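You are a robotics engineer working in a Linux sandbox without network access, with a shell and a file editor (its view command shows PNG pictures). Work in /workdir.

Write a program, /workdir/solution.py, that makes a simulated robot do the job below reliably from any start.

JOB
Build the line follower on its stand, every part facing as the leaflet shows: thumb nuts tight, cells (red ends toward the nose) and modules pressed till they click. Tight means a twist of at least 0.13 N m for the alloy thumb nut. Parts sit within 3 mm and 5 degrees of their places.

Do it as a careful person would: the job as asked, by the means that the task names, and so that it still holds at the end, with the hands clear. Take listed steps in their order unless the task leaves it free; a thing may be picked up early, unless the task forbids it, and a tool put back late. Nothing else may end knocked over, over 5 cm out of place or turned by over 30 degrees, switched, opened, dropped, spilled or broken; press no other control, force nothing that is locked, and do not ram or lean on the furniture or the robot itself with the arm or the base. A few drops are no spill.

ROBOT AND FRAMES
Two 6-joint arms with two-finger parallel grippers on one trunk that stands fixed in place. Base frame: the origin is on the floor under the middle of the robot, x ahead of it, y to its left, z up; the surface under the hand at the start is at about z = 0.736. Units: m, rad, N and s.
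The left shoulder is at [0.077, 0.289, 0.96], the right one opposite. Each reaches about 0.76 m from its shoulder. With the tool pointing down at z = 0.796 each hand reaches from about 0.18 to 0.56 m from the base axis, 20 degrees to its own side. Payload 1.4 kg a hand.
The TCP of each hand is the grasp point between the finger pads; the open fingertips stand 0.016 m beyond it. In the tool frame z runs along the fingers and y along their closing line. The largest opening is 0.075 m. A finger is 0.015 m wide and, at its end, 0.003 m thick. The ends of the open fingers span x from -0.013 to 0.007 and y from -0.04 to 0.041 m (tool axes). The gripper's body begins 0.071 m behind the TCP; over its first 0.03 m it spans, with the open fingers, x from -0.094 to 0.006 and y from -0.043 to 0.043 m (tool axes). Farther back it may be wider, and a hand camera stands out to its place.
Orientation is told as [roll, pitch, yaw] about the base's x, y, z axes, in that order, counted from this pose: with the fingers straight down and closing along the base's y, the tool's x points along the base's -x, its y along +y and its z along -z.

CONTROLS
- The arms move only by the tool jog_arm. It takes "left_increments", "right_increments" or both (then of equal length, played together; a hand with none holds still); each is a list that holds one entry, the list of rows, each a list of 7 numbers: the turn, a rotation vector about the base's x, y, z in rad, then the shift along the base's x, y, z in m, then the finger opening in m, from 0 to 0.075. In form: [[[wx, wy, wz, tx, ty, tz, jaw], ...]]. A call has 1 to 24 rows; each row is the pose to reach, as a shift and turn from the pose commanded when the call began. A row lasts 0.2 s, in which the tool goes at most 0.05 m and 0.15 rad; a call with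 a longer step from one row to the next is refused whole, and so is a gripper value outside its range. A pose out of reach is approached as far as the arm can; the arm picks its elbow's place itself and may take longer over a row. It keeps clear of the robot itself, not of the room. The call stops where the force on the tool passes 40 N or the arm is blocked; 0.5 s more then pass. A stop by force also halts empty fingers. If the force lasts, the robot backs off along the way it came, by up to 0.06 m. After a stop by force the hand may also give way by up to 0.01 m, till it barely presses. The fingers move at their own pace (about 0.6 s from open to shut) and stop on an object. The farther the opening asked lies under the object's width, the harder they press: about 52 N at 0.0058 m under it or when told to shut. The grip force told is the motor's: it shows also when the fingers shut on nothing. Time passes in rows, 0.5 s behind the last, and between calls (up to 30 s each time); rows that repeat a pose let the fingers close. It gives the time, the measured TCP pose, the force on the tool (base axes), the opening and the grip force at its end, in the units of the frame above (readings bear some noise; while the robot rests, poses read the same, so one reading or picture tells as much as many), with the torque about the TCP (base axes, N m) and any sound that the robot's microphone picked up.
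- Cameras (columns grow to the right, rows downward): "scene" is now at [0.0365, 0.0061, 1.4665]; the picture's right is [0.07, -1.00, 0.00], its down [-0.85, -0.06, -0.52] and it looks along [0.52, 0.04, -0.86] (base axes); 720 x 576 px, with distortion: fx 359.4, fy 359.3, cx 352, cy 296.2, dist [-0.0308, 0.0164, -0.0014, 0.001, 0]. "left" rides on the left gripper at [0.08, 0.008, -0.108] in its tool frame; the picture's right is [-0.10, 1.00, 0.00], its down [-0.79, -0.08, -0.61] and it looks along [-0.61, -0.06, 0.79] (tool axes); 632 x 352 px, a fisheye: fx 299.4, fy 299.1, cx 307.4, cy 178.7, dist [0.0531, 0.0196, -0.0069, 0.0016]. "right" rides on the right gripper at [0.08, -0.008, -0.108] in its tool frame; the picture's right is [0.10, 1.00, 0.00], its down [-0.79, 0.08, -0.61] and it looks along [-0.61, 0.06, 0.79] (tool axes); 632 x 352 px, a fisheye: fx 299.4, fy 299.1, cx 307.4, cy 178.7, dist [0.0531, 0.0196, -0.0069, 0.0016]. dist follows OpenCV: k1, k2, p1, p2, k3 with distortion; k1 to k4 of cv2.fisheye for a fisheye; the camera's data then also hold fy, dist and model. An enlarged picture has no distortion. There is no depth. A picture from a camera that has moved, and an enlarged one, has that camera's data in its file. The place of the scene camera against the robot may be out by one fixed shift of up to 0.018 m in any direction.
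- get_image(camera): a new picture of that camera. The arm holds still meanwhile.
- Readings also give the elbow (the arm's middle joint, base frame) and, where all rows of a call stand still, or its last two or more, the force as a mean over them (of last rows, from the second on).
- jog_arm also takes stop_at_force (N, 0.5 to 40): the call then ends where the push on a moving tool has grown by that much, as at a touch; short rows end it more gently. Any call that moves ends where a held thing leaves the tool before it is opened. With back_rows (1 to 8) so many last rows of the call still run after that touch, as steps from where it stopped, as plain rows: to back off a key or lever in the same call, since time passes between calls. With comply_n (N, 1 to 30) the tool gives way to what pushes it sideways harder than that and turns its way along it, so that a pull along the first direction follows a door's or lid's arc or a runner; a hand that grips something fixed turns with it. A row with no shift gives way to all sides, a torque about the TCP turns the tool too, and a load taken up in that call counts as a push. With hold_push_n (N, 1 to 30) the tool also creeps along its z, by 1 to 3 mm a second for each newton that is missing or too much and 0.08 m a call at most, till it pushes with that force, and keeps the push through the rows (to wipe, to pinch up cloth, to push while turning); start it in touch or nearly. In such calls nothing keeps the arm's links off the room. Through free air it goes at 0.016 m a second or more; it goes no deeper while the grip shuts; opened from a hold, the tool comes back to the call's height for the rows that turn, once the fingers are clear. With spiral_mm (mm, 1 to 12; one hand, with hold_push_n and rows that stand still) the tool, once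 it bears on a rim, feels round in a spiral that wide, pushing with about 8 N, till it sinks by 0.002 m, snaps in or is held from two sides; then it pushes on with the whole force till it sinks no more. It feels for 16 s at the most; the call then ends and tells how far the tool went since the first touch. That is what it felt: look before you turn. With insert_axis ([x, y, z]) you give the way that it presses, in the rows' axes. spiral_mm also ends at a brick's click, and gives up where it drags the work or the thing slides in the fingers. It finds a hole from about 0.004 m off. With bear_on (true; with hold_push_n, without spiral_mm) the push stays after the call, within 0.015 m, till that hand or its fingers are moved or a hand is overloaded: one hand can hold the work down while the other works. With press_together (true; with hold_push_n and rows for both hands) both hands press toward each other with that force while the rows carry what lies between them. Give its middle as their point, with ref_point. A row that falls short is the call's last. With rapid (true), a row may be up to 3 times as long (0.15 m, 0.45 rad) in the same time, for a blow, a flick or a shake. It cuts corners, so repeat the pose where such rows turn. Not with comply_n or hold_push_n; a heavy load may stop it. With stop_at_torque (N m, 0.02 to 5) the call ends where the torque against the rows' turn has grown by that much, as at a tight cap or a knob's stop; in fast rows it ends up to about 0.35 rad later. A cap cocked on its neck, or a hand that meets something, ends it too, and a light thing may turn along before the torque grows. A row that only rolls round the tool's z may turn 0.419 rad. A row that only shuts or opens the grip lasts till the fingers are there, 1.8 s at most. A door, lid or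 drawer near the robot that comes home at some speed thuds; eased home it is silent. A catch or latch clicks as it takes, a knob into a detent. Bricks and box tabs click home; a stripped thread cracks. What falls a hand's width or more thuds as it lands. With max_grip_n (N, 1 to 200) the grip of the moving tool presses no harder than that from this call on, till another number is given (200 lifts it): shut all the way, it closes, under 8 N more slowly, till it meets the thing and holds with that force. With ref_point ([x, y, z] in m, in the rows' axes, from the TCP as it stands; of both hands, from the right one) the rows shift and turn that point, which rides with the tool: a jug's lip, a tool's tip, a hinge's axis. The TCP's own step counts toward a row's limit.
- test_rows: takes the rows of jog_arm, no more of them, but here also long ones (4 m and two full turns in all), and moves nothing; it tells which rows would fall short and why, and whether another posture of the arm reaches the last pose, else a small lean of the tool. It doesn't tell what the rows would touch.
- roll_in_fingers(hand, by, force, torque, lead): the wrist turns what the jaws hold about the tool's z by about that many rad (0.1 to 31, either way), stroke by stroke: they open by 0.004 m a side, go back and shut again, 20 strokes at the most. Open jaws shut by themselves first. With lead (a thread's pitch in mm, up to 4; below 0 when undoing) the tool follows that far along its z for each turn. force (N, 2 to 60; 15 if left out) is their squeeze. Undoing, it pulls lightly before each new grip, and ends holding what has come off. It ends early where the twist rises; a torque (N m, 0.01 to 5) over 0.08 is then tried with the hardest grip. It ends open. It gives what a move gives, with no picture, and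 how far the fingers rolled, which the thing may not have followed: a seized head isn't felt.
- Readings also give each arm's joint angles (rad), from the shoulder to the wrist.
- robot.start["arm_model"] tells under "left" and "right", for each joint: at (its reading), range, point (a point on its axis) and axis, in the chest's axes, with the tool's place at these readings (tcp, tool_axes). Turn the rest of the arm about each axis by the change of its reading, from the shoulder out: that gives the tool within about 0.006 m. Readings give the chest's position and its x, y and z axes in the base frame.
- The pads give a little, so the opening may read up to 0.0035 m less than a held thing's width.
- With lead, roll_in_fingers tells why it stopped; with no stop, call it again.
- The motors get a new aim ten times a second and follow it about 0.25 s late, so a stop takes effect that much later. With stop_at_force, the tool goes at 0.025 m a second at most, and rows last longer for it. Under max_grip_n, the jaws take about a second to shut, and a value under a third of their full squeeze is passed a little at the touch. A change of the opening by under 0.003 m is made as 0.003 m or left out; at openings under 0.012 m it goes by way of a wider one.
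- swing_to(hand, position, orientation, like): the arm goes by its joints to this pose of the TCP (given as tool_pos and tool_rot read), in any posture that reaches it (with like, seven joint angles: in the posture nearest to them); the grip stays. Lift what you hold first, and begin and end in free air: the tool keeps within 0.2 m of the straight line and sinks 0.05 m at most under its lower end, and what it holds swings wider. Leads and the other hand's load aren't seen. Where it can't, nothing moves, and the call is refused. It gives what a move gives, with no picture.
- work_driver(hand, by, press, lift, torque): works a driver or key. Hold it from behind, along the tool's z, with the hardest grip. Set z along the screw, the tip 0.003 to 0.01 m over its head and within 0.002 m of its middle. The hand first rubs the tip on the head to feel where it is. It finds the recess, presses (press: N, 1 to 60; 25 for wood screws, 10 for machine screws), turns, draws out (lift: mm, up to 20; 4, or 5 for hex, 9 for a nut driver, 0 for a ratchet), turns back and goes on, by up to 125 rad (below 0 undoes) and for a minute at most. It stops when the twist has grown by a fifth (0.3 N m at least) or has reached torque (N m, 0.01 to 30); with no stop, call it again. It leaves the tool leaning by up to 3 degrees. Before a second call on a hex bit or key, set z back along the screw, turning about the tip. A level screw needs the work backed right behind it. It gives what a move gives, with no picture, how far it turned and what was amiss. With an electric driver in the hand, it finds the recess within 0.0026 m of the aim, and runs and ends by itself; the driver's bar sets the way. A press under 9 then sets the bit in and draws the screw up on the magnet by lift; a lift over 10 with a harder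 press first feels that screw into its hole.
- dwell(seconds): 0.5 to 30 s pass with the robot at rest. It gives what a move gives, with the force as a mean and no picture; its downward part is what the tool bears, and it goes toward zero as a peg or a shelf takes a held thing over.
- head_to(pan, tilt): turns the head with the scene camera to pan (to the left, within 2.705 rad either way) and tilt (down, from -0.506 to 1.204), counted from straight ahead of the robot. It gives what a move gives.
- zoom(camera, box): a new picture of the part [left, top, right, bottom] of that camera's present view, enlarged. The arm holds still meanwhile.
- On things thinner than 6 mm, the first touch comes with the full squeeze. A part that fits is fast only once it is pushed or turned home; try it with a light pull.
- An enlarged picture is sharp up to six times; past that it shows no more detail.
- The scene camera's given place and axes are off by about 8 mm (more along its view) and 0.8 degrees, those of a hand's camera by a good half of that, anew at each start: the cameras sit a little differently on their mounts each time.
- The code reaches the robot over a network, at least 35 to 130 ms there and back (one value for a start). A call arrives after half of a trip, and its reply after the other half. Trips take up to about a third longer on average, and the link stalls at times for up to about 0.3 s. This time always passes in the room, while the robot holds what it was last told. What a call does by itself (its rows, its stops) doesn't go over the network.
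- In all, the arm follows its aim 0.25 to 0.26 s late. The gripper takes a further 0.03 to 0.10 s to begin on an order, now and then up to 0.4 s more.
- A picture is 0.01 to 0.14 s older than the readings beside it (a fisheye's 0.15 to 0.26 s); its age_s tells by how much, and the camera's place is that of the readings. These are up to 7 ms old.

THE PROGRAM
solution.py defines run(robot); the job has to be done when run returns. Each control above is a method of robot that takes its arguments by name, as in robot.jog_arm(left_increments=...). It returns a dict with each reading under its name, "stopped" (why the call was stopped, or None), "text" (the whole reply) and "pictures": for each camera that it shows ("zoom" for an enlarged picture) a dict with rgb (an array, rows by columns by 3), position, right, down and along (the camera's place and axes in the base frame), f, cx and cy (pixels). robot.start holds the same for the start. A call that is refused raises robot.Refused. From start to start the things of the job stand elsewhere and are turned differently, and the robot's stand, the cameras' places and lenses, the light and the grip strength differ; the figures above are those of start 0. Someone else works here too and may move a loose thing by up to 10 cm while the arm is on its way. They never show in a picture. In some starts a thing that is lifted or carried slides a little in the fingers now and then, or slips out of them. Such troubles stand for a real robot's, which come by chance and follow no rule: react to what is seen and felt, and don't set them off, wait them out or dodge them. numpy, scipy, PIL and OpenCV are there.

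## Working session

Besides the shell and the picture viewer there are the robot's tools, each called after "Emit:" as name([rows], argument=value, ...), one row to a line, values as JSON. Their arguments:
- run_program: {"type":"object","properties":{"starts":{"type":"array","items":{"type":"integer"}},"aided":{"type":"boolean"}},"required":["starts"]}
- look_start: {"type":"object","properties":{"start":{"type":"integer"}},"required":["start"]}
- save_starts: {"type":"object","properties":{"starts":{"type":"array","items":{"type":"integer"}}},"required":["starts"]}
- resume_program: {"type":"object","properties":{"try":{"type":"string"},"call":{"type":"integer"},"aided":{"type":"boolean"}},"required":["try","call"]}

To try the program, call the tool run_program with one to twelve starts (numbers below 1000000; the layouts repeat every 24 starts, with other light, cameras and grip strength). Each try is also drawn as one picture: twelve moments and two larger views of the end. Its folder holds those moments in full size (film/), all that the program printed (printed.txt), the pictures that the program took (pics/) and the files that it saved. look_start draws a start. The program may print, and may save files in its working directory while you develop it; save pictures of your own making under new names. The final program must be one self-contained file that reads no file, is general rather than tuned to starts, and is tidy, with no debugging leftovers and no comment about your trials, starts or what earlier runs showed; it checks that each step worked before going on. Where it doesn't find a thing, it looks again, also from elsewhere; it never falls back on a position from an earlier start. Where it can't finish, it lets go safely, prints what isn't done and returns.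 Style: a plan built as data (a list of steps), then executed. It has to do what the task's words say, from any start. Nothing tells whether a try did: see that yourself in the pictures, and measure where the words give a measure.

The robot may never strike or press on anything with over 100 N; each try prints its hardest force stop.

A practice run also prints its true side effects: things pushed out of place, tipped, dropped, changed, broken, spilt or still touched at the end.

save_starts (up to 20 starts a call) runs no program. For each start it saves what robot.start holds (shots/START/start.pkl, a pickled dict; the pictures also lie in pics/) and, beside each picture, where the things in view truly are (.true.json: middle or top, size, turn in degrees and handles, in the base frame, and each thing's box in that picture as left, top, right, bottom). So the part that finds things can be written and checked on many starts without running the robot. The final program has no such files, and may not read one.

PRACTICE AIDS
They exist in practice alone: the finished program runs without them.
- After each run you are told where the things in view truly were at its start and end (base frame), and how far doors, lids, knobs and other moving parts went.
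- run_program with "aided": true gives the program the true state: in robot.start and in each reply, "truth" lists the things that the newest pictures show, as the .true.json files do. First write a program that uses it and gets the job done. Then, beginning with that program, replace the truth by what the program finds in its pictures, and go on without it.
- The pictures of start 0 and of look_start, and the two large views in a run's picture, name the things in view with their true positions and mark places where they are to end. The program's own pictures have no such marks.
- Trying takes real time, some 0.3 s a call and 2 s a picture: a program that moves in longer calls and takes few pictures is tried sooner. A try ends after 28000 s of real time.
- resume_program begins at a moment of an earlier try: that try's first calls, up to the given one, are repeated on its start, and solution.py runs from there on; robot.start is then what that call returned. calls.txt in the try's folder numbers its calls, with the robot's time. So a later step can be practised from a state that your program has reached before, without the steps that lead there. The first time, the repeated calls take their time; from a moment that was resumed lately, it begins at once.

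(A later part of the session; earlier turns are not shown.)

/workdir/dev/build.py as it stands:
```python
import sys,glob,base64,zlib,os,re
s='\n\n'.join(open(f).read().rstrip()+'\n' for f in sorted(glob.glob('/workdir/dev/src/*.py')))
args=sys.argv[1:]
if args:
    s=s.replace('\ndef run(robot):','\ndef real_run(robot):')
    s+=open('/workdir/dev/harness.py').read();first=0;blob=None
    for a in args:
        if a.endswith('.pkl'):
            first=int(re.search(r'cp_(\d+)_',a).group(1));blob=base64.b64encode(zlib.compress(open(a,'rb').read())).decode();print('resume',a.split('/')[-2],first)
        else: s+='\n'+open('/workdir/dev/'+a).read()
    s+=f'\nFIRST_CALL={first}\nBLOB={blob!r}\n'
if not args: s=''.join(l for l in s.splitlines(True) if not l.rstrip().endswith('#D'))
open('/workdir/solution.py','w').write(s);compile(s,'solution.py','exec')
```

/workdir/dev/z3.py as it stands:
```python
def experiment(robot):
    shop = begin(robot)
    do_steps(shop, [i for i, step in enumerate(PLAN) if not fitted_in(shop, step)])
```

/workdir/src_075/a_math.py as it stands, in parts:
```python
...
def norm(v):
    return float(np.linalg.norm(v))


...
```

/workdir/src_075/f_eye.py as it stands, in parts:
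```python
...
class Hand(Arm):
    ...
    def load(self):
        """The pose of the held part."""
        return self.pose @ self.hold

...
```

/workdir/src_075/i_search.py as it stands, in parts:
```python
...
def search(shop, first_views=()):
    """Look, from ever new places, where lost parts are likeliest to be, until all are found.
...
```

```bash
cd /workdir/dev; cat src/j_grips.py
```

```text
# ----------------------------------------------------------------------------
# Ways to grip the parts, and journeys from where they lie to where they belong
# ----------------------------------------------------------------------------


@dataclass(frozen=True)
class Pinch:
    """Two opposite faces of a part (mm): where they lie along an axis, and, in the other two axes,
    the rectangle that the pads can bear on and the places for the fingertips, each with a cost.
    For a pinch across two edges, these axes are slanted by so many degrees about x and y."""
    axis: int
    faces: tuple
    patch: tuple
    anchors: tuple
    slant: tuple = (0, 0)


def board_pinches(width, length):
    def anchors(half):
        return (0, 9.3, 0), (-0.4 * half, 9.3, 0.4), (0.4 * half, 9.3, 0.4)
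    return [Pinch(0, (-width / 2, width / 2), (-length / 2, length / 2, 8.5, 10.1), anchors(min(length, 28) / 2)),
            Pinch(1, (-length / 2, length / 2), (-width / 2, width / 2, 8.5, 10.1), anchors(width / 2))]


PINCHES = {
    "line sensor": board_pinches(16, 24),
    "buzzer": [*board_pinches(16, 16),
               *[Pinch(axis, (-1.9 * side, 15.1 * side), (-4, 4, 11.5, 11.5), ((0, 11.5, 8),), np.multiply(slant, side))
                 for axis, slant in enumerate([(0, -34), (34, 0)]) for side in SIDES]],
    "driver": [*board_pinches(20, 28), Pinch(1, (5.6, 12.6), (-8, 8, 10.1, 18), ((0, 17, 8),))],
    "controller": [board_pinches(18, 45)[0], Pinch(1, (-23.5, 22.5), (-4, 4, 8.5, 11), ((0, 9.7, 1),)),
                   *[Pinch(1, (-19, 19), (x - 1.25, x + 1.25, 0, 8.5), ((x, 2.5, 1), (x, 4, 1))) for x in (-7.6, 7.6)]],
    "range sensor": [Pinch(1, (-22.5, 22.5), (3.1, 4.7, 10.1, 30.9), ((3.9, 16, 0), (3.9, 20.5, 0), (3.9, 25, 0.3))),
                     Pinch(0, (-8.2, 4.7), (7, 19, 15, 26), ((11, 20.5, 1.5),)),
                     Pinch(0, (-8.2, 4.7), (-19, -7, 15, 26), ((-11, 20.5, 1.5),)),
                     Pinch(2, (0, 30.9), (3.5, 5.5, -12, 12), ((4.4, 0, 2),))],
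    "thumb nut": [Pinch(0, (-8.9, 8.9), (0, 0, 3, 12), ((0, 7.5, 0), (0, 5, 0.1), (0, 10, 0.1)))],
    "cell": [Pinch(1, (-9, 9), (-30, 30, 0, 0), ((0, 0, 0), *[(x, 0, abs(x) / 2) for x in (-26, -16, 16, 26)]))],
    "drive unit": [Pinch(0, (-12.3, 12.3), (-50, -2, 0, 0), ((-36, 0, 0),)),
                   Pinch(0, (-30, 30), (-64.5, -58.5, 0, 0), ((-61.5, 0, 0),)),
                   Pinch(1, (-65.5, -57.5), (-10, 10, 15, 28), ((0, 22, 0),))],
    "clamp bar": [Pinch(0, (-9, 9), (-42, 42, 0, 6), ((0, 3, 0), *[(y, 3, abs(y) / 60) for y in (-28, -20, 20, 28)]))],
    "deck": [Pinch(1, (-29, 29), (-74, 74, 0, 3), ((0, 1.5, 0), (-20, 1.5, 0.6), (20, 1.5, 0.6)))],
}
ROOMS = ((8 * MM, 0.0), (5 * MM, 0.3), (2.5 * MM, 1.2))
TIPPINGS = ((0, 0.0), (12 * DEG, 1.5), (21 * DEG, 9.0), (35 * DEG, 50.0))
SKEWS = np.arange(-40, 41, 8) * DEG
STOP_COST = 4.0


@dataclass
class Grips:
    """Poses of the tool in a part's frame, each with the widest opening that the part itself leaves room for."""
    poses: np.ndarray
    widths: np.ndarray
    costs: np.ndarray
    widest: np.ndarray


def pierces(solid, points):
    """Whether any of some points is inside a solid."""
    near = points[np.all((points > solid.low) & (points < solid.high), axis=1)]
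    behind = near @ solid.planes[:, :3].T < solid.planes[:, 3]
    return len(near) and np.logical_and.reduceat(behind, solid.plane_at[:-1], axis=1).any()


def socket_grips():
    """The fingertips stand on the deck and close on its two rear sockets; so the hand may lean, and reaches farther."""
    for side, lean in itertools.product(SIDES, range(-35, 46, 5)):
        pose = frame(rot_x(side * lean * DEG) @ rot_z(side * np.pi / 2) @ TOOL_DOWN)
        sole = min(apply(pose, FINGERTIPS), key=lambda point: point[2]) * [0, 1, 1]
        yield shift(*(np.array([13.5, 0, 2.5]) * MM - sole)) @ pose, 48.7 * MM, 3.5 + (min(side, lean) < 0), 59 * MM


@cache
def grips_of(kind, spacing=10):
    found = []
    for pinch in PINCHES[kind]:
        axes = rot(np.radians([*pinch.slant, 0])).T
        closing, flat = axes[pinch.axis], np.delete(axes, pinch.axis, 0)
        middle, width = closing * np.mean(pinch.faces) * MM, np.ptp(pinch.faces) * MM
        u0, u1, v0, v1 = pinch.patch
        patch = np.mgrid[u0:u1 + 0.1:0.5, v0:v1 + 0.1:0.5].reshape(2, -1).T * MM @ flat + middle
        for angle, side, (u, v, cost) in itertools.product(np.arange(0, 360, spacing) * DEG, SIDES, pinch.anchors):
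            along = -np.array([np.sin(angle), np.cos(angle)]) @ flat
            R = np.c_[np.cross(side * closing, along), side * closing, along]
            least = np.inf
            for past in (0, 2, 4.5, 8):
                pose = frame(R, np.array([u, v]) * MM @ flat + middle - R @ [-MM, 0, (15.5 - past) * MM])
                x, _, z = apply(inverse(pose), patch).T / MM
                on_pad = (z < 14.3) & (z > -8) & (x < 5.5) & (x > -5.3 + 0.82 * (z - 14.7))
                length = np.sqrt(12 * (x[on_pad].var() + z[on_pad].var())) if on_pad.any() else 0
                deep = 15.5 - z[on_pad].min() if on_pad.any() else 0
                total = cost + 7 / max(length, 0.1) + 3 / max(deep, 0.1)
                if length > 4 and deep > 3 and total < least - 0.05:
                    least = total
                    found.append((pose, width, total))
    strays = [FINGERTIPS + np.array([x, 0, z]) * 2 * MM
              for x, z in ((0, 0), (-1, 0), (-0.7, 0.7), (0, 1), (0.7, 0.7), (1, 0))]
    fingers, body = np.vstack([*strays, FINGER_ROOTS]), HAND_BODY[::2] + 0.004 * UP
    found = [(pose, width, cost, OPEN) for pose, width, cost in found
             if not pierces(SOLIDS[kind], apply(pose, np.vstack([opened(fingers, width + 0.002), body])))]
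    found += socket_grips() if kind == "deck" else []
    return Grips(*map(np.array, zip(*found)))


def tools_at(kind, pose, grips, tipping=0.0):
    """The tool's pose for each likeness of a part's pose (rows) and each grip (columns).

    A tool that would lean far can lean less by tipping the part onto an edge, from where it settles by itself.
    """
    tools = (pose @ SYMMETRIES[kind])[:, None] @ grips.poses
    if not tipping:
        return tools
    tipped = tools @ frame(rot_y(-np.sign(tools[..., 2, 0]) * tipping))
    outline = apply(inverse(grips.poses), SOLIDS[kind].corners)
    tipped[..., :2, 3] += np.einsum("lgab,gb->lga", (tools - tipped)[..., :2, :3], outline.mean(1))
    lowest = [np.einsum("lgb,gnb->lgn", T[..., 2, :3], outline).min(2) for T in (tools, tipped)]
    tipped[..., 2, 3] += lowest[0] - lowest[1]
    return np.where(tools[..., 2:3, 2:3] > -np.cos(38 * DEG), tipped, np.eye(4))


def holds(hand, tools, grips, terrain, leeway=0.0, care=1, rise=0.03):
    """What it costs to hold a part with each of these tool poses (infinite where it cannot be done),
    and how far the fingers may open there. Care puts more weight on an easy posture and a free view."""
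    costs, openings = np.full(tools.shape[:2], np.inf), np.zeros(tools.shape[:2])
    at = np.array(np.nonzero((tools[..., 2, 2] < -0.45) & (np.abs(tools[..., 2, 1]) < 0.62)))
    at = at[:, terrain.clearance(apply(tools[tuple(at)], HAND_OUTLINE), 7) > 0.004 - 3 * leeway]
    q = hand.calibration.rough_joints(tools[tuple(at)] + np.multiply.outer([0, rise], shift(z=1) - np.eye(4))[:, None])
    effort = strain(q, 50 * leeway).max(0)
    at, q, effort = at[:, effort < 1], q[0, effort < 1], effort[effort < 1]
    if not len(q):
        return costs, openings
    tool, width = tools[tuple(at)], grips.widths[at[1]]
    body = np.minimum(terrain.clearance(apply(tool, HAND_BODY), 7) - 0.004, plinth_clearance(hand, q)) + 3 * leeway
    body = np.minimum(body, terrain.clearance(arm_spine(hand.calibration, q), ARM_RADIUS + 5) - ARM_RADIUS * MM
                      + 10 * leeway)
    flatness = np.linalg.norm(tool[:, :2, :3] @ unit(SIGHT_LINE[-1] - SIGHT_LINE[0]), axis=1)
    cost = (8 * (care - 1) * np.maximum(flatness - 0.6, 0) ** 2 + 3 * tool[:, 2, 1] ** 2
            + care * (3 * effort ** 2 + (np.arccos(np.minimum(-tool[:, 2, 2], 1)) / 0.8) ** 2)
            + np.where(body > 0, np.clip(1 - body / 0.01, 0, 1), np.inf)
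            + 2 * care * (terrain.clearance(apply(tool, SIGHT_LINE)) < 0))
    for mishap in hand.mishaps:
        cost += 2.5 * np.exp(-np.sum((difference(tool, mishap) / np.repeat([0.25, 0.04], 3)) ** 2, axis=1))
    tips = terrain.clearance(apply(tool, opened(FINGERTIPS, width + 0.001)))
    for room, price in ROOMS[::-1]:
        opening = np.minimum(width + 2 * room, grips.widest[at[1]])
        tips = np.minimum(tips, terrain.clearance(apply(tool, opened(FINGERTIPS, opening)), 0 if leeway else 1))
        roots = terrain.clearance(apply(tool, opened(FINGER_ROOTS, opening)), 2 if leeway else 3)
        total = cost + price + np.where(np.minimum(tips, roots - MM) > 0.4 * MM - leeway,
                                        np.clip(1 - tips / 0.002, 0, 2), np.inf)
        better = total < costs[tuple(at)]
        costs[tuple(at[:, better])], openings[tuple(at[:, better])] = total[better], opening[better]
    return costs, openings


def free_places(kind, terrain):
    """A few places before the chassis where a part can be put down, with level ground and room round them."""
    radius = int(np.max(np.linalg.norm(SOLIDS[kind].corners - SOLIDS[kind].middle, axis=1)) / MM) + 8
    cells = np.mgrid[-0.3:0.31:0.01, -0.31:-0.04:0.01, 0:0.005:0.01].reshape(3, -1).T
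    level = np.where(over_board(cells), 0, TABLE)
    to_edge = np.abs(cells[:, 1] - BOARD_LOW[1]) / MM
    cost = np.where((to_edge > radius) & (terrain.height(cells, radius) < level + MM), 0.0, np.inf)
    for reach, price in ((25, 1.0), (50, 0.5)):
        cost += price * np.clip((terrain.height(cells, radius + reach) - level) / 0.02, 0, 1.5)
    places = []
    for x in (0.02, 0.17, -0.15):
        best = np.argmin(cost + np.linalg.norm(cells - [x, -0.19, 0], axis=1) / 0.08)
        if np.isfinite(cost[best]):
            places.append(cells[best])
            cost[np.linalg.norm(cells - cells[best], axis=1) < 0.06] = np.inf
    return places


@dataclass
class Start:
    """How a part is taken up; the shutting fingers turn it on the spot by the skew."""
    cost: float
    hand: Hand
    grip: np.ndarray
    width: float
    opening: float
    widest: float
    skew: float


class Journey:
    """The cheapest way to bring a part to its goal, with as many stops on the bench for a new grip as it takes."""

    def __init__(self, shop, part, goal):
        self.hands, self.part, self.terrain = shop.hands, part, shop.terrain(part)
        self.grips, self.stops, self.remaining = grips_of(part.kind), [goal], np.zeros(1)
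        self.charted, self.widest = False, OPEN
        self.onward = {hand: self.costs(hand, goal) + self.grips.costs for hand in self.hands}

    def costs(self, hand, pose, tipping=0.0):
        tools = tools_at(self.part.kind, pose, self.grips, tipping)
        return holds(hand, tools, self.grips, self.terrain, 0, self.care(pose))[0].min(0)

    def care(self, pose):
        """An upright hand on a bent arm is steadiest, which counts at the goal, most of all for pressing."""
        if pose is not self.stops[0]:
            return 1
        return 7 if self.part.kind in SOCKETS else 1.5 if self.part.kind == "drive unit" else 4

    def chart(self):
        """Work out what the rest of the journey costs from each way of lying at each free place."""
        kind, self.charted = self.part.kind, True
        for place in free_places(kind, self.terrain):
            for R, firm in stances(kind):
                self.stops += [lying(kind, turn, place, self.terrain) for turn in headings(kind, R, 30 * DEG) if firm]
        leaving, arriving = {}, {}
        for hand in self.hands:
            costs = np.array([[self.costs(hand, stop, tipping) + price for stop in self.stops]
                              for tipping, price in TIPPINGS[:-1]])
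            leaving[hand], arriving[hand] = costs[0], np.vstack([costs[0, :1], costs.min(0)[1:]])
        self.remaining = np.r_[0, np.full(len(self.stops) - 1, np.inf)]
        for _ in range(5):
            cheapest = np.min([(leaving[hand] + self.onward[hand]).min(1) for hand in self.hands], axis=0)
            self.remaining[1:] = STOP_COST + cheapest[1:]
            self.onward = {hand: (arriving[hand] + self.remaining[:, None]).min(0) + self.grips.costs
                           for hand in self.hands}
        self.remaining = np.minimum(self.remaining, 10 * STOP_COST)

    def cheapest(self, grips, onward, skew=0.0):
        """The best start with some grips, given what each hand's way onward costs with each of them."""
        kind, starts = self.part.kind, []
        tools = tools_at(kind, turn_about(rot_z(skew), self.part.middle) @ self.part.pose, grips)
        for hand in self.hands:
            costs, openings = holds(hand, tools, grips, self.terrain)
            roomy = (openings - 0.002) * np.cos(skew) > grips.widths + 0.014 * abs(np.sin(skew))
            turning = 0.1 * (3 - np.sum(tools[..., :3, :3] * hand.pose[:3, :3], axis=(2, 3)))
            costs += onward[hand] + turning + np.where(roomy, abs(skew) / 0.15, np.inf)
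            at = likeness, k = np.unravel_index(np.argmin(costs), costs.shape)
            starts.append(Start(costs[at], hand, SYMMETRIES[kind][likeness] @ grips.poses[k], grips.widths[k],
                                openings[at], grips.widest[k], skew))
        return min(starts, key=lambda start: start.cost)

    def best_start(self):
        return self.cheapest(self.grips, self.onward)

    def any_start(self, spacing=10, skews=(0,)):
        """The easiest way to take the part up, wherever it may lead."""
        grips = grips_of(self.part.kind, spacing)
        return min((self.cheapest(grips, dict.fromkeys(self.hands, grips.costs), skew) for skew in skews),
                   key=lambda start: start.cost)

    def start(self):
        if self.best_start().cost > STOP_COST + 3 and not self.charted:
            self.chart()
        start = self.best_start()
        if not np.isfinite(start.cost):
            start = self.any_start(2.5, SKEWS)
        self.widest = start.widest
        say('start', self.part.kind, start.cost, start.hand.hand, 'width', start.width / MM, start.opening / MM, 'skew', start.skew / DEG, 'along', (self.part.pose @ start.grip)[:3, 2], 'tip', apply(start.grip, np.array([0, 0, .016])) / MM, len(self.stops))  #D
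        return start

    def next_stop(self, hand, aside=False):
        """Where the part goes as it is held (at worst, back): the pose, whether it is the goal, how far to open."""
        if aside and not self.charted:
            self.chart()
        grip = Grips(*(np.array([value]) for value in (inverse(hand.hold), hand.width, 0, self.widest)))
        best = (np.inf,)
        for (tipping, price), k in itertools.product(TIPPINGS, np.argsort(self.remaining)):
            if self.remaining[k] + price < best[0] and (k or not (aside or tipping)):
                tools = tools_at(self.part.kind, self.stops[k], grip, tipping)
                tips = self.terrain.clearance(apply(tools, opened(FINGERTIPS, hand.width)))
                drop = np.clip(-tips, 0, 0.008 * bool(k))
                tools[..., 2, 3] += drop
                costs, openings = holds(hand, tools, grip, self.terrain, 1.5 * MM, self.care(self.stops[k]))
                costs += (drop / 0.003) ** 2
                cost, at = costs.min() + price + self.remaining[k], (np.argmin(costs), 0)
                best = (cost, tools[at] @ hand.hold, k == 0, openings[at]) if cost < best[0] else best
        if len(best) == 1 and not self.charted:
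            self.chart()
            return self.next_stop(hand)
        if len(best) == 1:
            return self.part.pose, False, min(hand.width + 0.008, self.widest)
        say('stop', best[0], best[2], apply(best[1], self.part.solid.middle) / MM, 'tilt', np.degrees(np.arccos(np.clip(best[1][2, 2], -1, 1))), 'along', (best[1] @ inverse(hand.hold))[:3, 2], best[3] / MM)  #D
        return best[1:]
```

```bash
cd /workdir/dev; cat h7.py | head -50; python - <<'E'
import pickle
L=pickle.load(open('/workdir/runs/068_start13/log.pkl','rb'))
print(L[800][0]); print([ (i,l[0]) for i,l in enumerate(L[795:805])]); 
for l in L[795:805]:
    if l[0]=='zoom': print(l[2]['truth'][:2]); print(l[2]['pictures']); break
E
ls ../runs | grep -E "^0(5[4-9]|6|7[0-4])" | tr '\n' ' '
```

```text
import glob,re,collections,numpy as np
H=collections.defaultdict(list);N=collections.defaultdict(list)
for f in sorted(glob.glob('/workdir/runs/0[5-9]*/log.txt')):
    step=None;prev=''
    for l in open(f):
        m=re.search(r'=== STEP (\d+)',l)
        if m: step=int(m.group(1));got=False
        m=re.search(r'pressed (\d+) (\d+) \[([^\]]*)\]',l)
        if m:
            v=np.array(m.group(3).split(),float)
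            if int(m.group(2)) and not got: H[step].append(v[3:]);got=True
            prev='p' if not int(m.group(2)) else ''
        m=re.search(r'seen +\[([^\]]*)\]',l)
        if m and prev=='p':
            N[step].append((np.array(m.group(1).split(),float)[5],f.split('/')[-2][:3]+f.split('start')[1].split('/')[0]));prev=''
np.set_printoptions(precision=2,suppress=True,linewidth=200)
for s in sorted(H):
    a=np.array(H[s]);print(s,len(a),'mean',a.mean(0),'sd',a.std(0),'z pct',np.percentile(a[:,2],[0,10,50,90,100]))
    print('    unclicked z',np.sort([z for z,_ in N[s]]))
zoom
[(0, 'jog_arm'), (1, 'zoom'), (2, 'jog_arm'), (3, 'zoom'), (4, 'jog_arm'), (5, 'zoom'), (6, 'jog_arm'), (7, 'zoom'), (8, 'jog_arm'), (9, 'zoom')]
[{'name': 'drive unit', 'centre': [0.563, -0.227, 0.794], 'size': [0.06, 0.066, 0.06], 'yaw': 79.0, 'tilt': 27, 'foot_top_z': [0.754, 0.835]}, {'name': 'drive unit', 'centre': [0.483, -0.21, 0.794], 'size': [0.06, 0.066, 0.06], 'yaw': -102.0, 'tilt': 27, 'foot_top_z': [0.754, 0.834]}]
{'zoom': {'position': array([0.4156, 0.0389, 0.8622]), 'right': array([0.2735, 0.9599, 0.0613]), 'down': array([ 0.3486, -0.1583,  0.9237]), 'along': array([ 0.8965, -0.2313, -0.378 ]), 'f': 683.0, 'cx': 325.1, 'cy': 365.9, 'age_s': 0.223}}
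054_start102 054_start126 054_start150 055_start102 056_start102 057_start102 058_start102 059_start102 060_start15 060_start31 060_start39 060_start7 061_start112 061_start113 061_start114 061_start115 061_start116 061_start117 061_start118 061_start119 061_start120 061_start121 061_start122 061_start123 062_start136 062_start137 062_start138 062_start139 062_start140 062_start141 063_start20 064_start168 064_start169 064_start170 064_start171 064_start172 064_start173 064_start174 064_start175 065_start173 066_start10 066_start11 066_start12 066_start13 066_start14 066_start173 066_start22 066_start23 066_start8 066_start9 067_start22 068_start102 068_start12 068_start13 068_start14 068_start15 068_start173 068_start22 068_start8 069_start13 070_start176 070_start177 070_start178 070_start179 070_start180 070_start181 070_start182 070_start183 071_start0 071_start1 071_start179 071_start3 071_start4 071_start5 071_start6 071_start7 072_start179 073_start179 074_start10 074_start11 074_start16 074_start17 074_start18 074_start20 074_start21 074_start9 
```

```bash
cd /workdir/dev; cat > h12.py <<'E'
# per module press: elevation of the view, true offset (x,y in the board frame) from where it ended, estimated miss, click
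import glob,re,pickle,numpy as np,sys
np.set_printoptions(precision=1,suppress=True,linewidth=200)
NAME={9:'buzzer module',10:'driver module',11:'controller board',12:'range sensor',13:'line sensor',14:'line sensor'}
rows=[]
for f in sorted(glob.glob(f'/workdir/runs/{sys.argv[1]}*/log.pkl')):
    try: L=pickle.load(open(f,'rb'))
    except Exception as e: continue
    lines=open(f[:-3]+'txt').read().splitlines()
    if not lines: continue
    first=int(lines[0][1:].split()[0]); off=0 if first<5 else None
    if off is None: continue
    run=f.split('/')[-2]
    truths=[l[2].get('truth') for l in L]
    yaw=[t['yaw'] for t in truths[0] or [] if t['name']=='upper deck']
    if not yaw: continue
    a=np.radians(yaw[0]);R=np.array([[np.cos(a),np.sin(a),0],[-np.sin(a),np.cos(a),0],[0,0,1]])
    step=None;cur=[]
    for l in lines:
        m=re.search(r'=== STEP (\d+)',l)
        if m: step=int(m.group(1));cur=[]
        m=re.search(r'^\[(\d+) .*(pressed) (\d+) (\d+) \[([^\]]*)\]',l)
        if m and step in NAME: cur.append((int(m.group(1)),int(m.group(3)),int(m.group(4)),np.array(m.group(5).split(),float)))
        m=re.search(r'^\[(\d+) .*\] done (\d+)',l)
        if m and cur:
            n=int(m.group(1))
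            def near(k,ref,d):
                while 0<=k<len(L):
                    if L[k][0]=='zoom':
                        c=[np.array(t['centre']) for t in truths[k] or [] if t['name']==NAME[step]]
                        return (min(c,key=lambda c:np.linalg.norm(c-ref)) if c else np.full(3,np.nan)),L[k][2]['pictures']['zoom']
                    k+=d
            hand='left' if 'left_increments' in L[cur[-1][0]][1] else 'right'
            ref=np.array(L[cur[-1][0]][2][hand+'_tool_pos'])
            end,_=near(n,ref,-1);seq=[];prev=0
            for call,F,click,est in cur:
                if prev: break
                prev=click
                before,p=near(call,ref,1)
                el=np.degrees(np.arcsin(-p['along'][2]))
                seq.append((F,click,el,est[4],(R@(before-end))[1]*1e3))
            rows.append((run,step,hand,seq))
for run,step,hand,seq in sorted(rows,key=lambda r:r[3][0][2]):
    if seq[0][2]<float(sys.argv[2]) or len(seq)>3: print(run,step,hand[0],f'el {seq[0][2]:.0f}',' '.join(f'{F}{"!" if c else ""}({e:.1f}/{t:.1f})' for F,c,el,e,t in seq[:12]))
import collections
for s in NAME: print(s,np.percentile([r[3][0][2] for r in rows if r[1]==s],[0,10,25,50,75,100]))
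pickle.dump(rows,open('h12.pkl','wb'))
E
python h12.py '0[567]' 19
```

```text
Traceback (most recent call last):
  File "/workdir/dev/h12.py", line 11, in <module>
    first=int(lines[0][1:].split()[0]); off=0 if first<5 else None
ValueError: invalid literal for int() with base 10: 'raceback'
```

```bash
cd /workdir/dev; sed -i "s/if not lines: continue/if not lines or lines[0][0]!='[': continue/" h12.py; python h12.py '0[567]' 19
```

```text
066_start13 13 r el 10 19!(0.0/0.0)
068_start13 13 r el 10 19!(-0.2/0.0)
050_start83 9 r el 11 19!(-2.0/0.0)
066_start11 9 r el 11 19!(-1.3/0.0)
071_start3 13 r el 13 19!(0.8/0.0)
050_start75 13 r el 13 19(0.2/1.0) 26!(0.2/0.0)
050_start94 9 r el 13 19!(0.5/0.0)
068_start22 9 r el 13 19!(0.3/0.0)
066_start22 9 r el 14 19!(0.4/0.0)
066_start173 11 r el 19 19!(0.0/0.0)
071_start5 10 l el 21 19(0.6/-0.1) 26(0.6/-0.1) 31(-0.1/-0.1) 35(0.2/-1.0) 37(0.3/-1.0)
068_start13 14 l el 22 19(-0.7/-2.0) 26(-0.9/-3.1) 31(-0.7/-3.1) 35(-0.8/-3.1) 37(-0.9/-3.1) 19(-2.1/-4.1) 26(-1.8/-3.9) 31(-1.3/-3.9) 35(-1.5/-3.9) 37(-1.6/-3.9) 19(-2.0/-4.1) 26(-1.6/-4.1)
050_start72 12 l el 40 19(-0.2/-6.3) 26(-0.2/-6.3) 31(-0.1/-6.3) 31(-0.2/-6.3) 19(-1.5/-7.8) 26(-1.7/-7.8) 31(-1.2/-6.8) 31(0.2/-6.1)
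071_start5 13 l el 55 19(0.7/0.9) 26(0.3/0.9) 31(0.2/0.9) 35(0.5/0.9) 37(0.3/0.9)
066_start10 11 r el 61 19(-0.6/0.0) 26(0.1/0.0) 31(0.2/0.0) 35!(-0.4/0.0)
050_start82 11 r el 71 19(-0.1/0.2) 26(-0.5/0.2) 31(-0.4/0.2) 31!(-0.1/0.0)
9 [11.  13.5 31.5 40.7 52.8 71.7]
10 [19.9 22.4 27.9 31.3 41.1 71.6]
11 [18.6 26.1 30.  38.4 57.4 82.4]
12 [21.9 24.7 31.9 49.2 53.9 80.9]
13 [10.1 20.1 28.3 32.  52.8 73.1]
14 [20.9 29.8 46.  50.4 53.3 82.7]
```

```bash
cd /workdir/dev; python build.py z2.py z3.py
```

```text
(no output)
```

Emit:
run_program(starts=[203,13], aided=true)

```text
start 203: the program ran to its end; ended at 1906 s after 965 calls; force stops 0; side effects: none; picture: runs/078_start203/film.png
truly, at the start (base frame, m): drive unit middle [0.643, 0.293, 0.792], turned -101.0 degrees; drive unit middle [0.624, 0.195, 0.792], turned -101.0 degrees; clamp bar middle [0.621, 0.376, 0.775], turned -101.0 degrees; upper deck middle [0.576, -0.293, 0.776], turned -101.0 degrees; lithium cell middle [0.469, 0.245, 0.765], turned 180.0 degrees; line sensor middle [0.631, -0.162, 0.767], turned -106.0 degrees; lithium cell middle [0.535, 0.204, 0.769], turned -101.0 degrees; line sensor middle [0.399, -0.116, 0.755], turned 143.0 degrees; alloy thumb nut middle [0.487, 0.039, 0.766], turned -165.0 degrees; alloy thumb nut middle [0.449, -0.018, 0.766], turned -130.0 degrees; alloy thumb nut middle [0.252, -0.238, 0.754], turned 53.0 degrees; controller board middle [0.424, -0.47, 0.755], turned 103.0 degrees; driver module middle [0.481, -0.253, 0.769], turned -53.0 degrees; buzzer module middle [0.535, -0.472, 0.757], turned -93.0 degrees; range sensor middle [0.367, -0.217, 0.756], turned 24.0 degrees; robot chassis middle [0.565, -0.015, 0.797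], turned -101.0 degrees
truly, at the end (base frame, m): drive unit middle [0.583, -0.134, 0.796], turned 79.0 degrees; drive unit middle [0.503, -0.118, 0.796], turned -101.0 degrees; clamp bar middle [0.543, -0.126, 0.811], turned -102.0 degrees; upper deck middle [0.563, -0.026, 0.818], turned -101.0 degrees; lithium cell middle [0.58, -0.03, 0.795], turned -102.0 degrees; line sensor middle [0.616, 0.092, 0.793], turned -102.0 degrees; lithium cell middle [0.545, -0.023, 0.795], turned -102.0 degrees; line sensor middle [0.559, 0.103, 0.793], turned 79.0 degrees; alloy thumb nut middle [0.574, 0.033, 0.823], turned 90.0 degrees; alloy thumb nut middle [0.551, -0.085, 0.823], turned -145.0 degrees; alloy thumb nut middle [0.542, -0.126, 0.82], turned -28.0 degrees; controller board middle [0.557, -0.054, 0.826], turned -101.0 degrees; driver module middle [0.563, -0.024, 0.828], turned -100.0 degrees; buzzer module middle [0.633, -0.024, 0.768], turned -173.0 degrees; range sensor middle [0.58, 0.062, 0.802], turned -101.0 degrees
TROUBLE the buzzer does not click
TROUBLE the buzzer is no longer where it was
TROUBLE there is no way to grip the buzzer
TROUBLE there is no way to grip the buzzer
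TROUBLE there is no way to grip the buzzer
TROUBLE there is no way to grip the buzzer
TROUBLE there is no way to grip the buzzer
FAILED at step 9
calls 965 sim 1906 real 2912

start 13: the program ran to its end; ended at 1409 s after 770 calls; force stops 0; side effects: none; picture: runs/078_start13/film.png
truly, at the start (base frame, m): drive unit middle [0.625, 0.2, 0.79], turned -101.0 degrees; drive unit middle [0.605, 0.102, 0.79], turned -101.0 degrees; clamp bar middle [0.603, 0.283, 0.773], turned -101.0 degrees; upper deck middle [0.555, -0.385, 0.774], turned -101.0 degrees; lithium cell middle [0.437, -0.033, 0.767], turned -89.0 degrees; line sensor middle [0.434, -0.283, 0.765], turned 94.0 degrees; lithium cell middle [0.512, 0.088, 0.767], turned 65.0 degrees; line sensor middle [0.359, -0.152, 0.753], turned 131.0 degrees; alloy thumb nut middle [0.566, -0.287, 0.764], turned 103.0 degrees; alloy thumb nut middle [0.475, -0.408, 0.764], turned 96.0 degrees; alloy thumb nut middle [0.387, -0.556, 0.752], turned -94.0 degrees; controller board middle [0.507, -0.573, 0.752], turned -89.0 degrees; driver module middle [0.317, -0.515, 0.755], turned -116.0 degrees; buzzer module middle [0.368, -0.363, 0.767], turned 140.0 degrees; range sensor middle [0.337, -0.266, 0.754], turned 88.0 degrees; robot chassis middle [0.545, -0.107, 0.795], turned -101.0 degrees
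truly, at the end (base frame, m): drive unit middle [0.563, -0.227, 0.794], turned 79.0 degrees; drive unit middle [0.484, -0.211, 0.794], turned -101.0 degrees; clamp bar middle [0.523, -0.219, 0.809], turned -102.0 degrees; upper deck middle [0.542, -0.119, 0.816], turned -101.0 degrees; lithium cell middle [0.56, -0.122, 0.793], turned -102.0 degrees; line sensor middle [0.595, -0.001, 0.791], turned 79.0 degrees; lithium cell middle [0.526, -0.115, 0.793], turned -101.0 degrees; line sensor middle [0.538, 0.01, 0.791], turned -101.0 degrees; alloy thumb nut middle [0.531, -0.178, 0.821], turned 83.0 degrees; alloy thumb nut middle [0.554, -0.06, 0.821], turned 110.0 degrees; alloy thumb nut middle [0.523, -0.219, 0.818], turned 154.0 degrees; controller board middle [0.536, -0.148, 0.824], turned -100.0 degrees; driver module middle [0.543, -0.117, 0.826], turned -101.0 degrees; buzzer module middle [0.548, -0.089, 0.827], turned 79.0 degrees; range sensor middle [0.56, -0.03, 0.8], turned -101.0 degrees
calls 770 sim 1409 real 2135
```

```bash
cd /workdir/dev; python h12.py '078' 19; sed -n '/STEP 9/,/TROUBLE the buzzer is no/p' ../runs/078_start203/log.txt | grep -v -E "nudge|lined" | sed 's/  */ /g' | cut -c1-150 | head -90; grep -E "located deck|TRUTH deck" ../runs/078_start203/log.txt | sed 's/  */ /g' | cut -c1-150; ls ../runs/078_start203/cp_*
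```

```text
078_start13 13 r el 10 19!(-0.4/0.0)
078_start203 9 r el 11 19(0.9/-64.2) 26(0.3/-66.0) 31(0.2/-66.0) 35(0.3/-65.0) 37(0.4/-66.0)
9 [10.8 12.8 15.9 20.9 25.9 31. ]
10 [19.9 20.8 22.1 24.4 26.6 28.8]
11 [20.4 22.3 25.1 29.7 34.4 39. ]
12 [21.2 21.4 21.7 22.2 22.6 23.1]
13 [10.4 11.8 13.7 17.  20.4 23.7]
14 [21.  22.2 24.1 27.3 30.4 33.6]
[713 1366s] === STEP 9 buzzer
[713 1366s] start buzzer 14.01 right width 16.0 32.0 skew 0.0 along [-0.1 0.63 -0.77] tip [0. 2.45 4.83] 109
[714 1378s] travel right 13 to [457.64 52.27 32.48] miss [-0.07 -0.06 0.16 2. 0.5 -2.61] None
[715 1378s] look 0.66 163 [-0.04 0.03 -0. 0.09 -0.42 0.32]
[716 1378s] study [454.44 59.5 -2.89] [('buzz', 0, 406, 293, 0.8), ('buzz', 0, 347, 237, 0.85), ('buzz', 0, 406, 293, 0.8), ('buzz', 0, 405, 293, 0.79
[716 1378s] strips 0.21 0.0
[716 1378s] found off by [-0.08 -0.01 0.23 -0.99 -0.68 -0.12]
[717 1381s] at grip [ 0.31 -0.12 0.07 1.84 0.87 0.56]
[718 1382s] settled [-0.05 0.22 0.19 0.67 -0.56 0.14] [ 0.07 -1.4 -0.82]
[719 1384s] gripped 15.0 of 16.0 55.0
[721 1385s] look 0.32 14 [0. 0. 0. 0. 0. 0.]
[721 1385s] held 0.78 [ 0.12 -0.11 -0.26 0.74 -0.07 0.09]
[721 1385s] stop 11.93 True [-18.97 -0.28 68.6 ] tilt 0.0 along [-0.01 0.64 -0.77] 26.0
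[722 1390s] travel right 15 to [-19.25 -10.67 95.34] miss [-0.06 0.23 0.21 -0.31 -2.57 -1.3 ] None
[723 1390s] look 0.69 639 [ 0.15 0.02 0.25 -0.7 0.32 0.65]
[723 1390s] held 0.74 [-0.03 0.12 0.11 0.01 0.02 -0.02]
[725 1392s] look 0.68 562 [ 0.08 0.04 -0.08 0.5 0.18 0.09]
[725 1392s] held 0.66 [ 0.03 -0.85 -0.09 -0.09 -0. -0.03]
[725 1392s] line up [-0.97 -0.05 0.12 -1.31 -1.32 0.22] [-0.81 -0.04 0.1 -2.82 -1.93 0.11]
[728 1397s] dipped [ 0.36 -0.19 0.86 0.08 0.44 1.04] gate 4 [ 7.06 -5.75 0.98]
[729 1397s] look 0.65 569 [ 0.01 -0.02 -0. -0.21 -0.18 0.08]
[729 1397s] held 0.66 [ 0.04 0.95 -0.13 0.13 0.02 0.02]
[729 1397s] seen [-0.59 -0.35 0.93 0.08 -0.13 1.07]
[729 1397s] down [-0.59 -0.35 0.93 0.08 -0.13 1.07] [ 7.06 -5.75 0.98]
[730 1401s] pressed 19 0 [-0.13 0.15 0.95 -1.14 0.93 3.32] [ 4.93 -4.31 -0.89]
[731 1401s] look 0.67 578 [-0. -0.05 -0.02 0.26 -0.12 -0.04]
[731 1401s] held 0.62 [-0.13 -0.92 0.27 -0.13 -0.03 -0.04]
[731 1401s] seen [ 0.83 0.43 0.8 -1.03 1.18 4.56]
[734 1404s] look 0.67 583 [-0. 0.03 0.01 -0.2 -0.07 -0.5 ]
[734 1404s] held 0.63 [ 0.1 -0.06 -0.2 0. 0. 0.01]
[734 1404s] line up [-0.69 0.02 -0.88 -0.58 0.7 3.08] [-0.58 0.02 -0.73 -0.05 0.35 1.54]
[736 1407s] dipped [ 0.56 -0.16 0.88 0.01 0.28 0.48] gate 4 [ 4.83 -3.25 1.63]
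[737 1411s] pressed 26 0 [ 0.58 -0.16 0.86 0.09 0.28 0.47] [ 1.71 -1.93 1.26]
[738 1411s] look 0.66 611 [ 0. 0.04 -0.02 -0.05 -0.14 0.52]
[738 1411s] held 0.65 [-0.01 0.69 -0.03 0.09 0.02 0.01]
[738 1411s] seen [-0.08 -0.13 0.86 0.07 -0.01 1.04]
[739 1416s] pressed 31 0 [ 0.17 0.16 0.86 -0.19 0.22 1.19] [-5.91 4.09 2.39]
[740 1416s] look 0.65 609 [ 0. -0.05 0.01 -0.01 -0.13 -0.44]
[740 1416s] held 0.64 [-0.01 -0.67 0.05 -0.1 -0. -0.01]
[740 1416s] seen [0.86 0.14 0.83 0.06 0.17 1.1 ]
[741 1421s] pressed 35 0 [ 1.12 0.4 0.86 -0.09 0.34 0.33] [ 0.32 -1.59 1.47]
[742 1421s] look 0.64 600 [-0.01 0.04 0.02 -0.19 0.07 0.56]
[742 1421s] held 0.63 [ 0.04 0.05 -0.1 -0. 0. -0. ]
[742 1421s] seen [1.1 0.31 0.91 0. 0.38 1.11]
[743 1426s] pressed 37 0 [ 1.09 0.34 0.99 -0.22 0.37 1.19] [-2.91 1.33 1.63]
[744 1426s] look 0.65 610 [-0.01 -0.04 0.01 0.22 -0.07 -0.36]
[744 1426s] held 0.63 [ 0. 0.2 -0. 0. 0. 0. ]
[744 1426s] seen [0.9 0.32 1. 0.04 0.24 1.07]
[747 1433s] travel right 15 to [-19.37 -7.52 120.41] miss [-0.1 -0.3 0.25 0.5 0.14 -0.94] None
[748 1433s] look 0.91 638 [-0.05 0.2 0.31 -0.15 1.21 0.48]
[748 1433s] located buzzer 0.4 [ 0.14 0.61 0.78 0.37 -0.17 -0.57]
[754 1444s] prodded 19 0 [ 0.31 -0.47 -0.07 0.52 1.19 -3.7 ] [-5.19 3.04 0.57]
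[755 1448s] prodded 26 0 [ 0.49 -0.68 -0.3 0.85 1.89 -3.43] [ 6.13 -3.66 -0.79]
[756 1452s] SOUND heard: thud None
[756 1452s] prodded 31 0 [ -1.23 -1.48 -0.1 3.12 -2.2 -16.14] [ 2.11 -2.42 -1.05]
[757 1457s] prodded 35 0 [ -2.07 -1.76 0.18 3.13 -5.93 -21.28] [ 1.37 -2.28 0.36]
[758 1461s] prodded 37 0 [ -2.15 -1.69 0.21 3.01 -6.17 -21.31] [-3.68 -0.45 1.41]
[759 1462s] TROUBLE the buzzer does not click
[760 1464s] start buzzer 13.87 left width 16.0 32.0 skew 0.0 along [-0.02 0.64 -0.76] tip [0. 0.84 6.74] 109
[761 1476s] travel right 16 to [ 396.72 -266.39 323.53] miss [ 0.51 0.29 -0.41 0.43 -1.06 0.5 ] None
[763 1481s] travel left 15 to [-16.55 -9.81 107.78] miss [ 0.09 -0.23 0.13 1.41 0.1 -2.12] None
[764 1481s] look 0.67 745 [-0.02 -0.08 0.02 0.23 -0.12 0.03]
[765 1481s] look 0.63 553 [ 0.19 -0.04 0.13 -0.08 -0.58 0.18]
[765 1481s] located buzzer 0.24 [-0.04 0.03 -0.1 -0.48 -0.34 -1.56]
[766 1481s] study [-18.59 -0.45 70.03] [('buzz', 147, -369, 251, 0.22), ('buzz', 5, -486, 249, 0.14), ('buzz', 147, -369, 251, 0.22), ('buzz', 150, -2
[767 1486s] travel left 11 to [-82.09 -17.4 120.75] miss [-0.09 -0.04 0.37 0.35 1.37 -0.8 ] None
[768 1486s] look 0.8 972 [-0.01 0. 0.03 -0.04 -0.11 0.02]
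[769 1486s] look 0.74 558 [ 0.03 0.11 0.26 0.09 -0.77 0.37]
[769 1486s] located buzzer 0.15 [ 0.06 -0.42 -0.14 -0.79 0.58 -0.12]
[770 1486s] study [-18.59 -0.45 70.03] [('buzz', 0, -462, 277, 0.12), ('buzz', 0, -462, 277, 0.12)]
[771 1486s] study [-18.59 -0.45 70.03] [('buzz', 0, -450, 273, 0.13), ('buzz', 0, -450, 273, 0.13)]
[772 1486s] study [108.59 26.24 61.8 ] [('buzz', 139, -36, 415, 0.14), ('buzz', 139, -36, 415, 0.14), ('buzz', 100, -139, 402, 0.13), ('buzz', 38, -28
[773 1486s] study [-3.18 67.24 7. ] [('buzz', 103, 631, 345, 0.69), ('buzz', 103, 631, 345, 0.69), ('buzz', 103, 632, 345, 0.68), ('buzz', 103, 400, 3
[773 1486s] strips -0.0 0.0
[773 1486s] TROUBLE the buzzer is no longer where it was
[498 914s] located deck 0.85 [ 0.16 0.18 -0.02 0.42 -0.64 0.26]
[498 914s] TRUTH deck [13.1 -1.1 58.5] y0 t0 chass [ 0.7 -0.4 37.5] y0 t0
[626 1187s] located deck 0.89 [-0.16 0.04 0.37 -0.27 -0.03 -0.19]
[713 1366s] located deck 0.93 [-0.52 0.24 0.49 -0.1 0.05 -0.38]
../runs/078_start203/cp_0052_ready.pkl
../runs/078_start203/cp_0066_cleared.pkl
../runs/078_start203/cp_0079_held.pkl
../runs/078_start203/cp_0100_after0.pkl
../runs/078_start203/cp_0129_held.pkl
../runs/078_start203/cp_0168_after1.pkl
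../runs/078_start203/cp_0197_held.pkl
../runs/078_start203/cp_0222_after2.pkl
../runs/078_start203/cp_0232_held.pkl
../runs/078_start203/cp_0351_after3.pkl
../runs/078_start203/cp_0376_held.pkl
../runs/078_start203/cp_0427_after4.pkl
../runs/078_start203/cp_0437_held.pkl
../runs/078_start203/cp_0468_after5.pkl
../runs/078_start203/cp_0483_held.pkl
../runs/078_start203/cp_0498_after6.pkl
../runs/078_start203/cp_0509_held.pkl
../runs/078_start203/cp_0626_after7.pkl
../runs/078_start203/cp_0636_held.pkl
../runs/078_start203/cp_0713_after8.pkl
../runs/078_start203/cp_0721_held.pkl
../runs/078_start203/cp_0795_after9.pkl
../runs/078_start203/cp_0804_held.pkl
../runs/078_start203/cp_0818_after10.pkl
../runs/078_start203/cp_0826_held.pkl
../runs/078_start203/cp_0841_after11.pkl
../runs/078_start203/cp_0867_held.pkl
../runs/078_start203/cp_0883_after12.pkl
../runs/078_start203/cp_0891_held.pkl
../runs/078_start203/cp_0918_after13.pkl
../runs/078_start203/cp_0948_held.pkl
../runs/078_start203/cp_0961_after14.pkl
```

```bash
cd /workdir/dev; python - <<'E'
import pickle,numpy as np
np.set_printoptions(precision=1,suppress=True,linewidth=200)
L=pickle.load(open('/workdir/runs/078_start203/log.pkl','rb'))
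a=np.radians(-101.3);R=np.array([[np.cos(a),np.sin(a),0],[-np.sin(a),np.cos(a),0],[0,0,1]])
for k in range(712,767):
    if L[k][0]=='zoom':
        T={t['name']:t for t in L[k][2]['truth']}
        if 'buzzer module' in T:
            b=T['buzzer module']; d=T.get('upper deck')
            print(k,b['centre'],b['yaw'],b.get('tilt'),b['foot_top_z'],(R@(np.array(b['centre'])-d['centre'])*1e3,d['centre']) if d else '')
E
./M 078_start203 4 400 716_study 721_held 723_held 729_held 731_held 738_held 744_held 748_located
```

```text
713 [0.535, -0.472, 0.757] -93.0 0 [0.748, 0.766] (array([442.6,  60.9, -61. ]), [0.562, -0.026, 0.818])
715 [0.535, -0.472, 0.757] -93.0 0 [0.748, 0.766] (array([442.6,  60.9, -61. ]), [0.562, -0.026, 0.818])
716 [0.535, -0.472, 0.757] -93.0 0 [0.748, 0.766] (array([442.6,  60.9, -61. ]), [0.562, -0.026, 0.818])
721 [0.535, -0.469, 0.785] -92.0 0 [0.776, 0.795] (array([439.7,  60.3, -33. ]), [0.562, -0.026, 0.818])
723 [0.568, 0.005, 0.846] -101.0 0 [0.836, 0.855] (array([-31.6,  -0.2,  28. ]), [0.562, -0.026, 0.818])
725 [0.573, 0.002, 0.834] -101.0 0 [0.825, 0.843] (array([-29.6,   5.3,  16. ]), [0.562, -0.026, 0.818])
729 [0.571, 0.003, 0.828] -100.0 1 [0.819, 0.838] (array([-30.2,   3.1,  10. ]), [0.562, -0.026, 0.818])
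731 [0.573, 0.004, 0.832] -100.0 1 [0.822, 0.841] (array([-31.6,   4.9,  14. ]), [0.562, -0.026, 0.818])
734 [0.571, 0.003, 0.831] -100.0 1 [0.822, 0.841] (array([-30.2,   3.1,  13. ]), [0.562, -0.026, 0.818])
738 [0.571, 0.003, 0.828] -100.0 1 [0.819, 0.838] (array([-30.2,   3.1,  10. ]), [0.562, -0.026, 0.818])
740 [0.571, 0.003, 0.828] -100.0 0 [0.819, 0.838] (array([-30.2,   3.1,  10. ]), [0.562, -0.026, 0.818])
742 [0.572, 0.003, 0.828] -100.0 0 [0.819, 0.838] (array([-30.4,   4.1,  10. ]), [0.562, -0.026, 0.818])
744 [0.571, 0.003, 0.828] -100.0 0 [0.819, 0.838] (array([-30.2,   3.1,  10. ]), [0.562, -0.026, 0.818])
748 [0.571, 0.003, 0.828] -100.0 0 [0.819, 0.838] (array([-30.2,   3.1,  10. ]), [0.562, -0.026, 0.818])
764 [0.633, -0.024, 0.768] -173.0 104 [0.758, 0.778] (array([-15.9,  69.2, -50. ]), [0.562, -0.026, 0.818])
765 [0.633, -0.024, 0.768] -173.0 104 [0.758, 0.778] (array([-15.9,  69.2, -50. ]), [0.562, -0.026, 0.818])
766 [0.633, -0.024, 0.768] -173.0 104 [0.758, 0.778] (array([-15.9,  69.2, -50. ]), [0.562, -0.026, 0.818])
```

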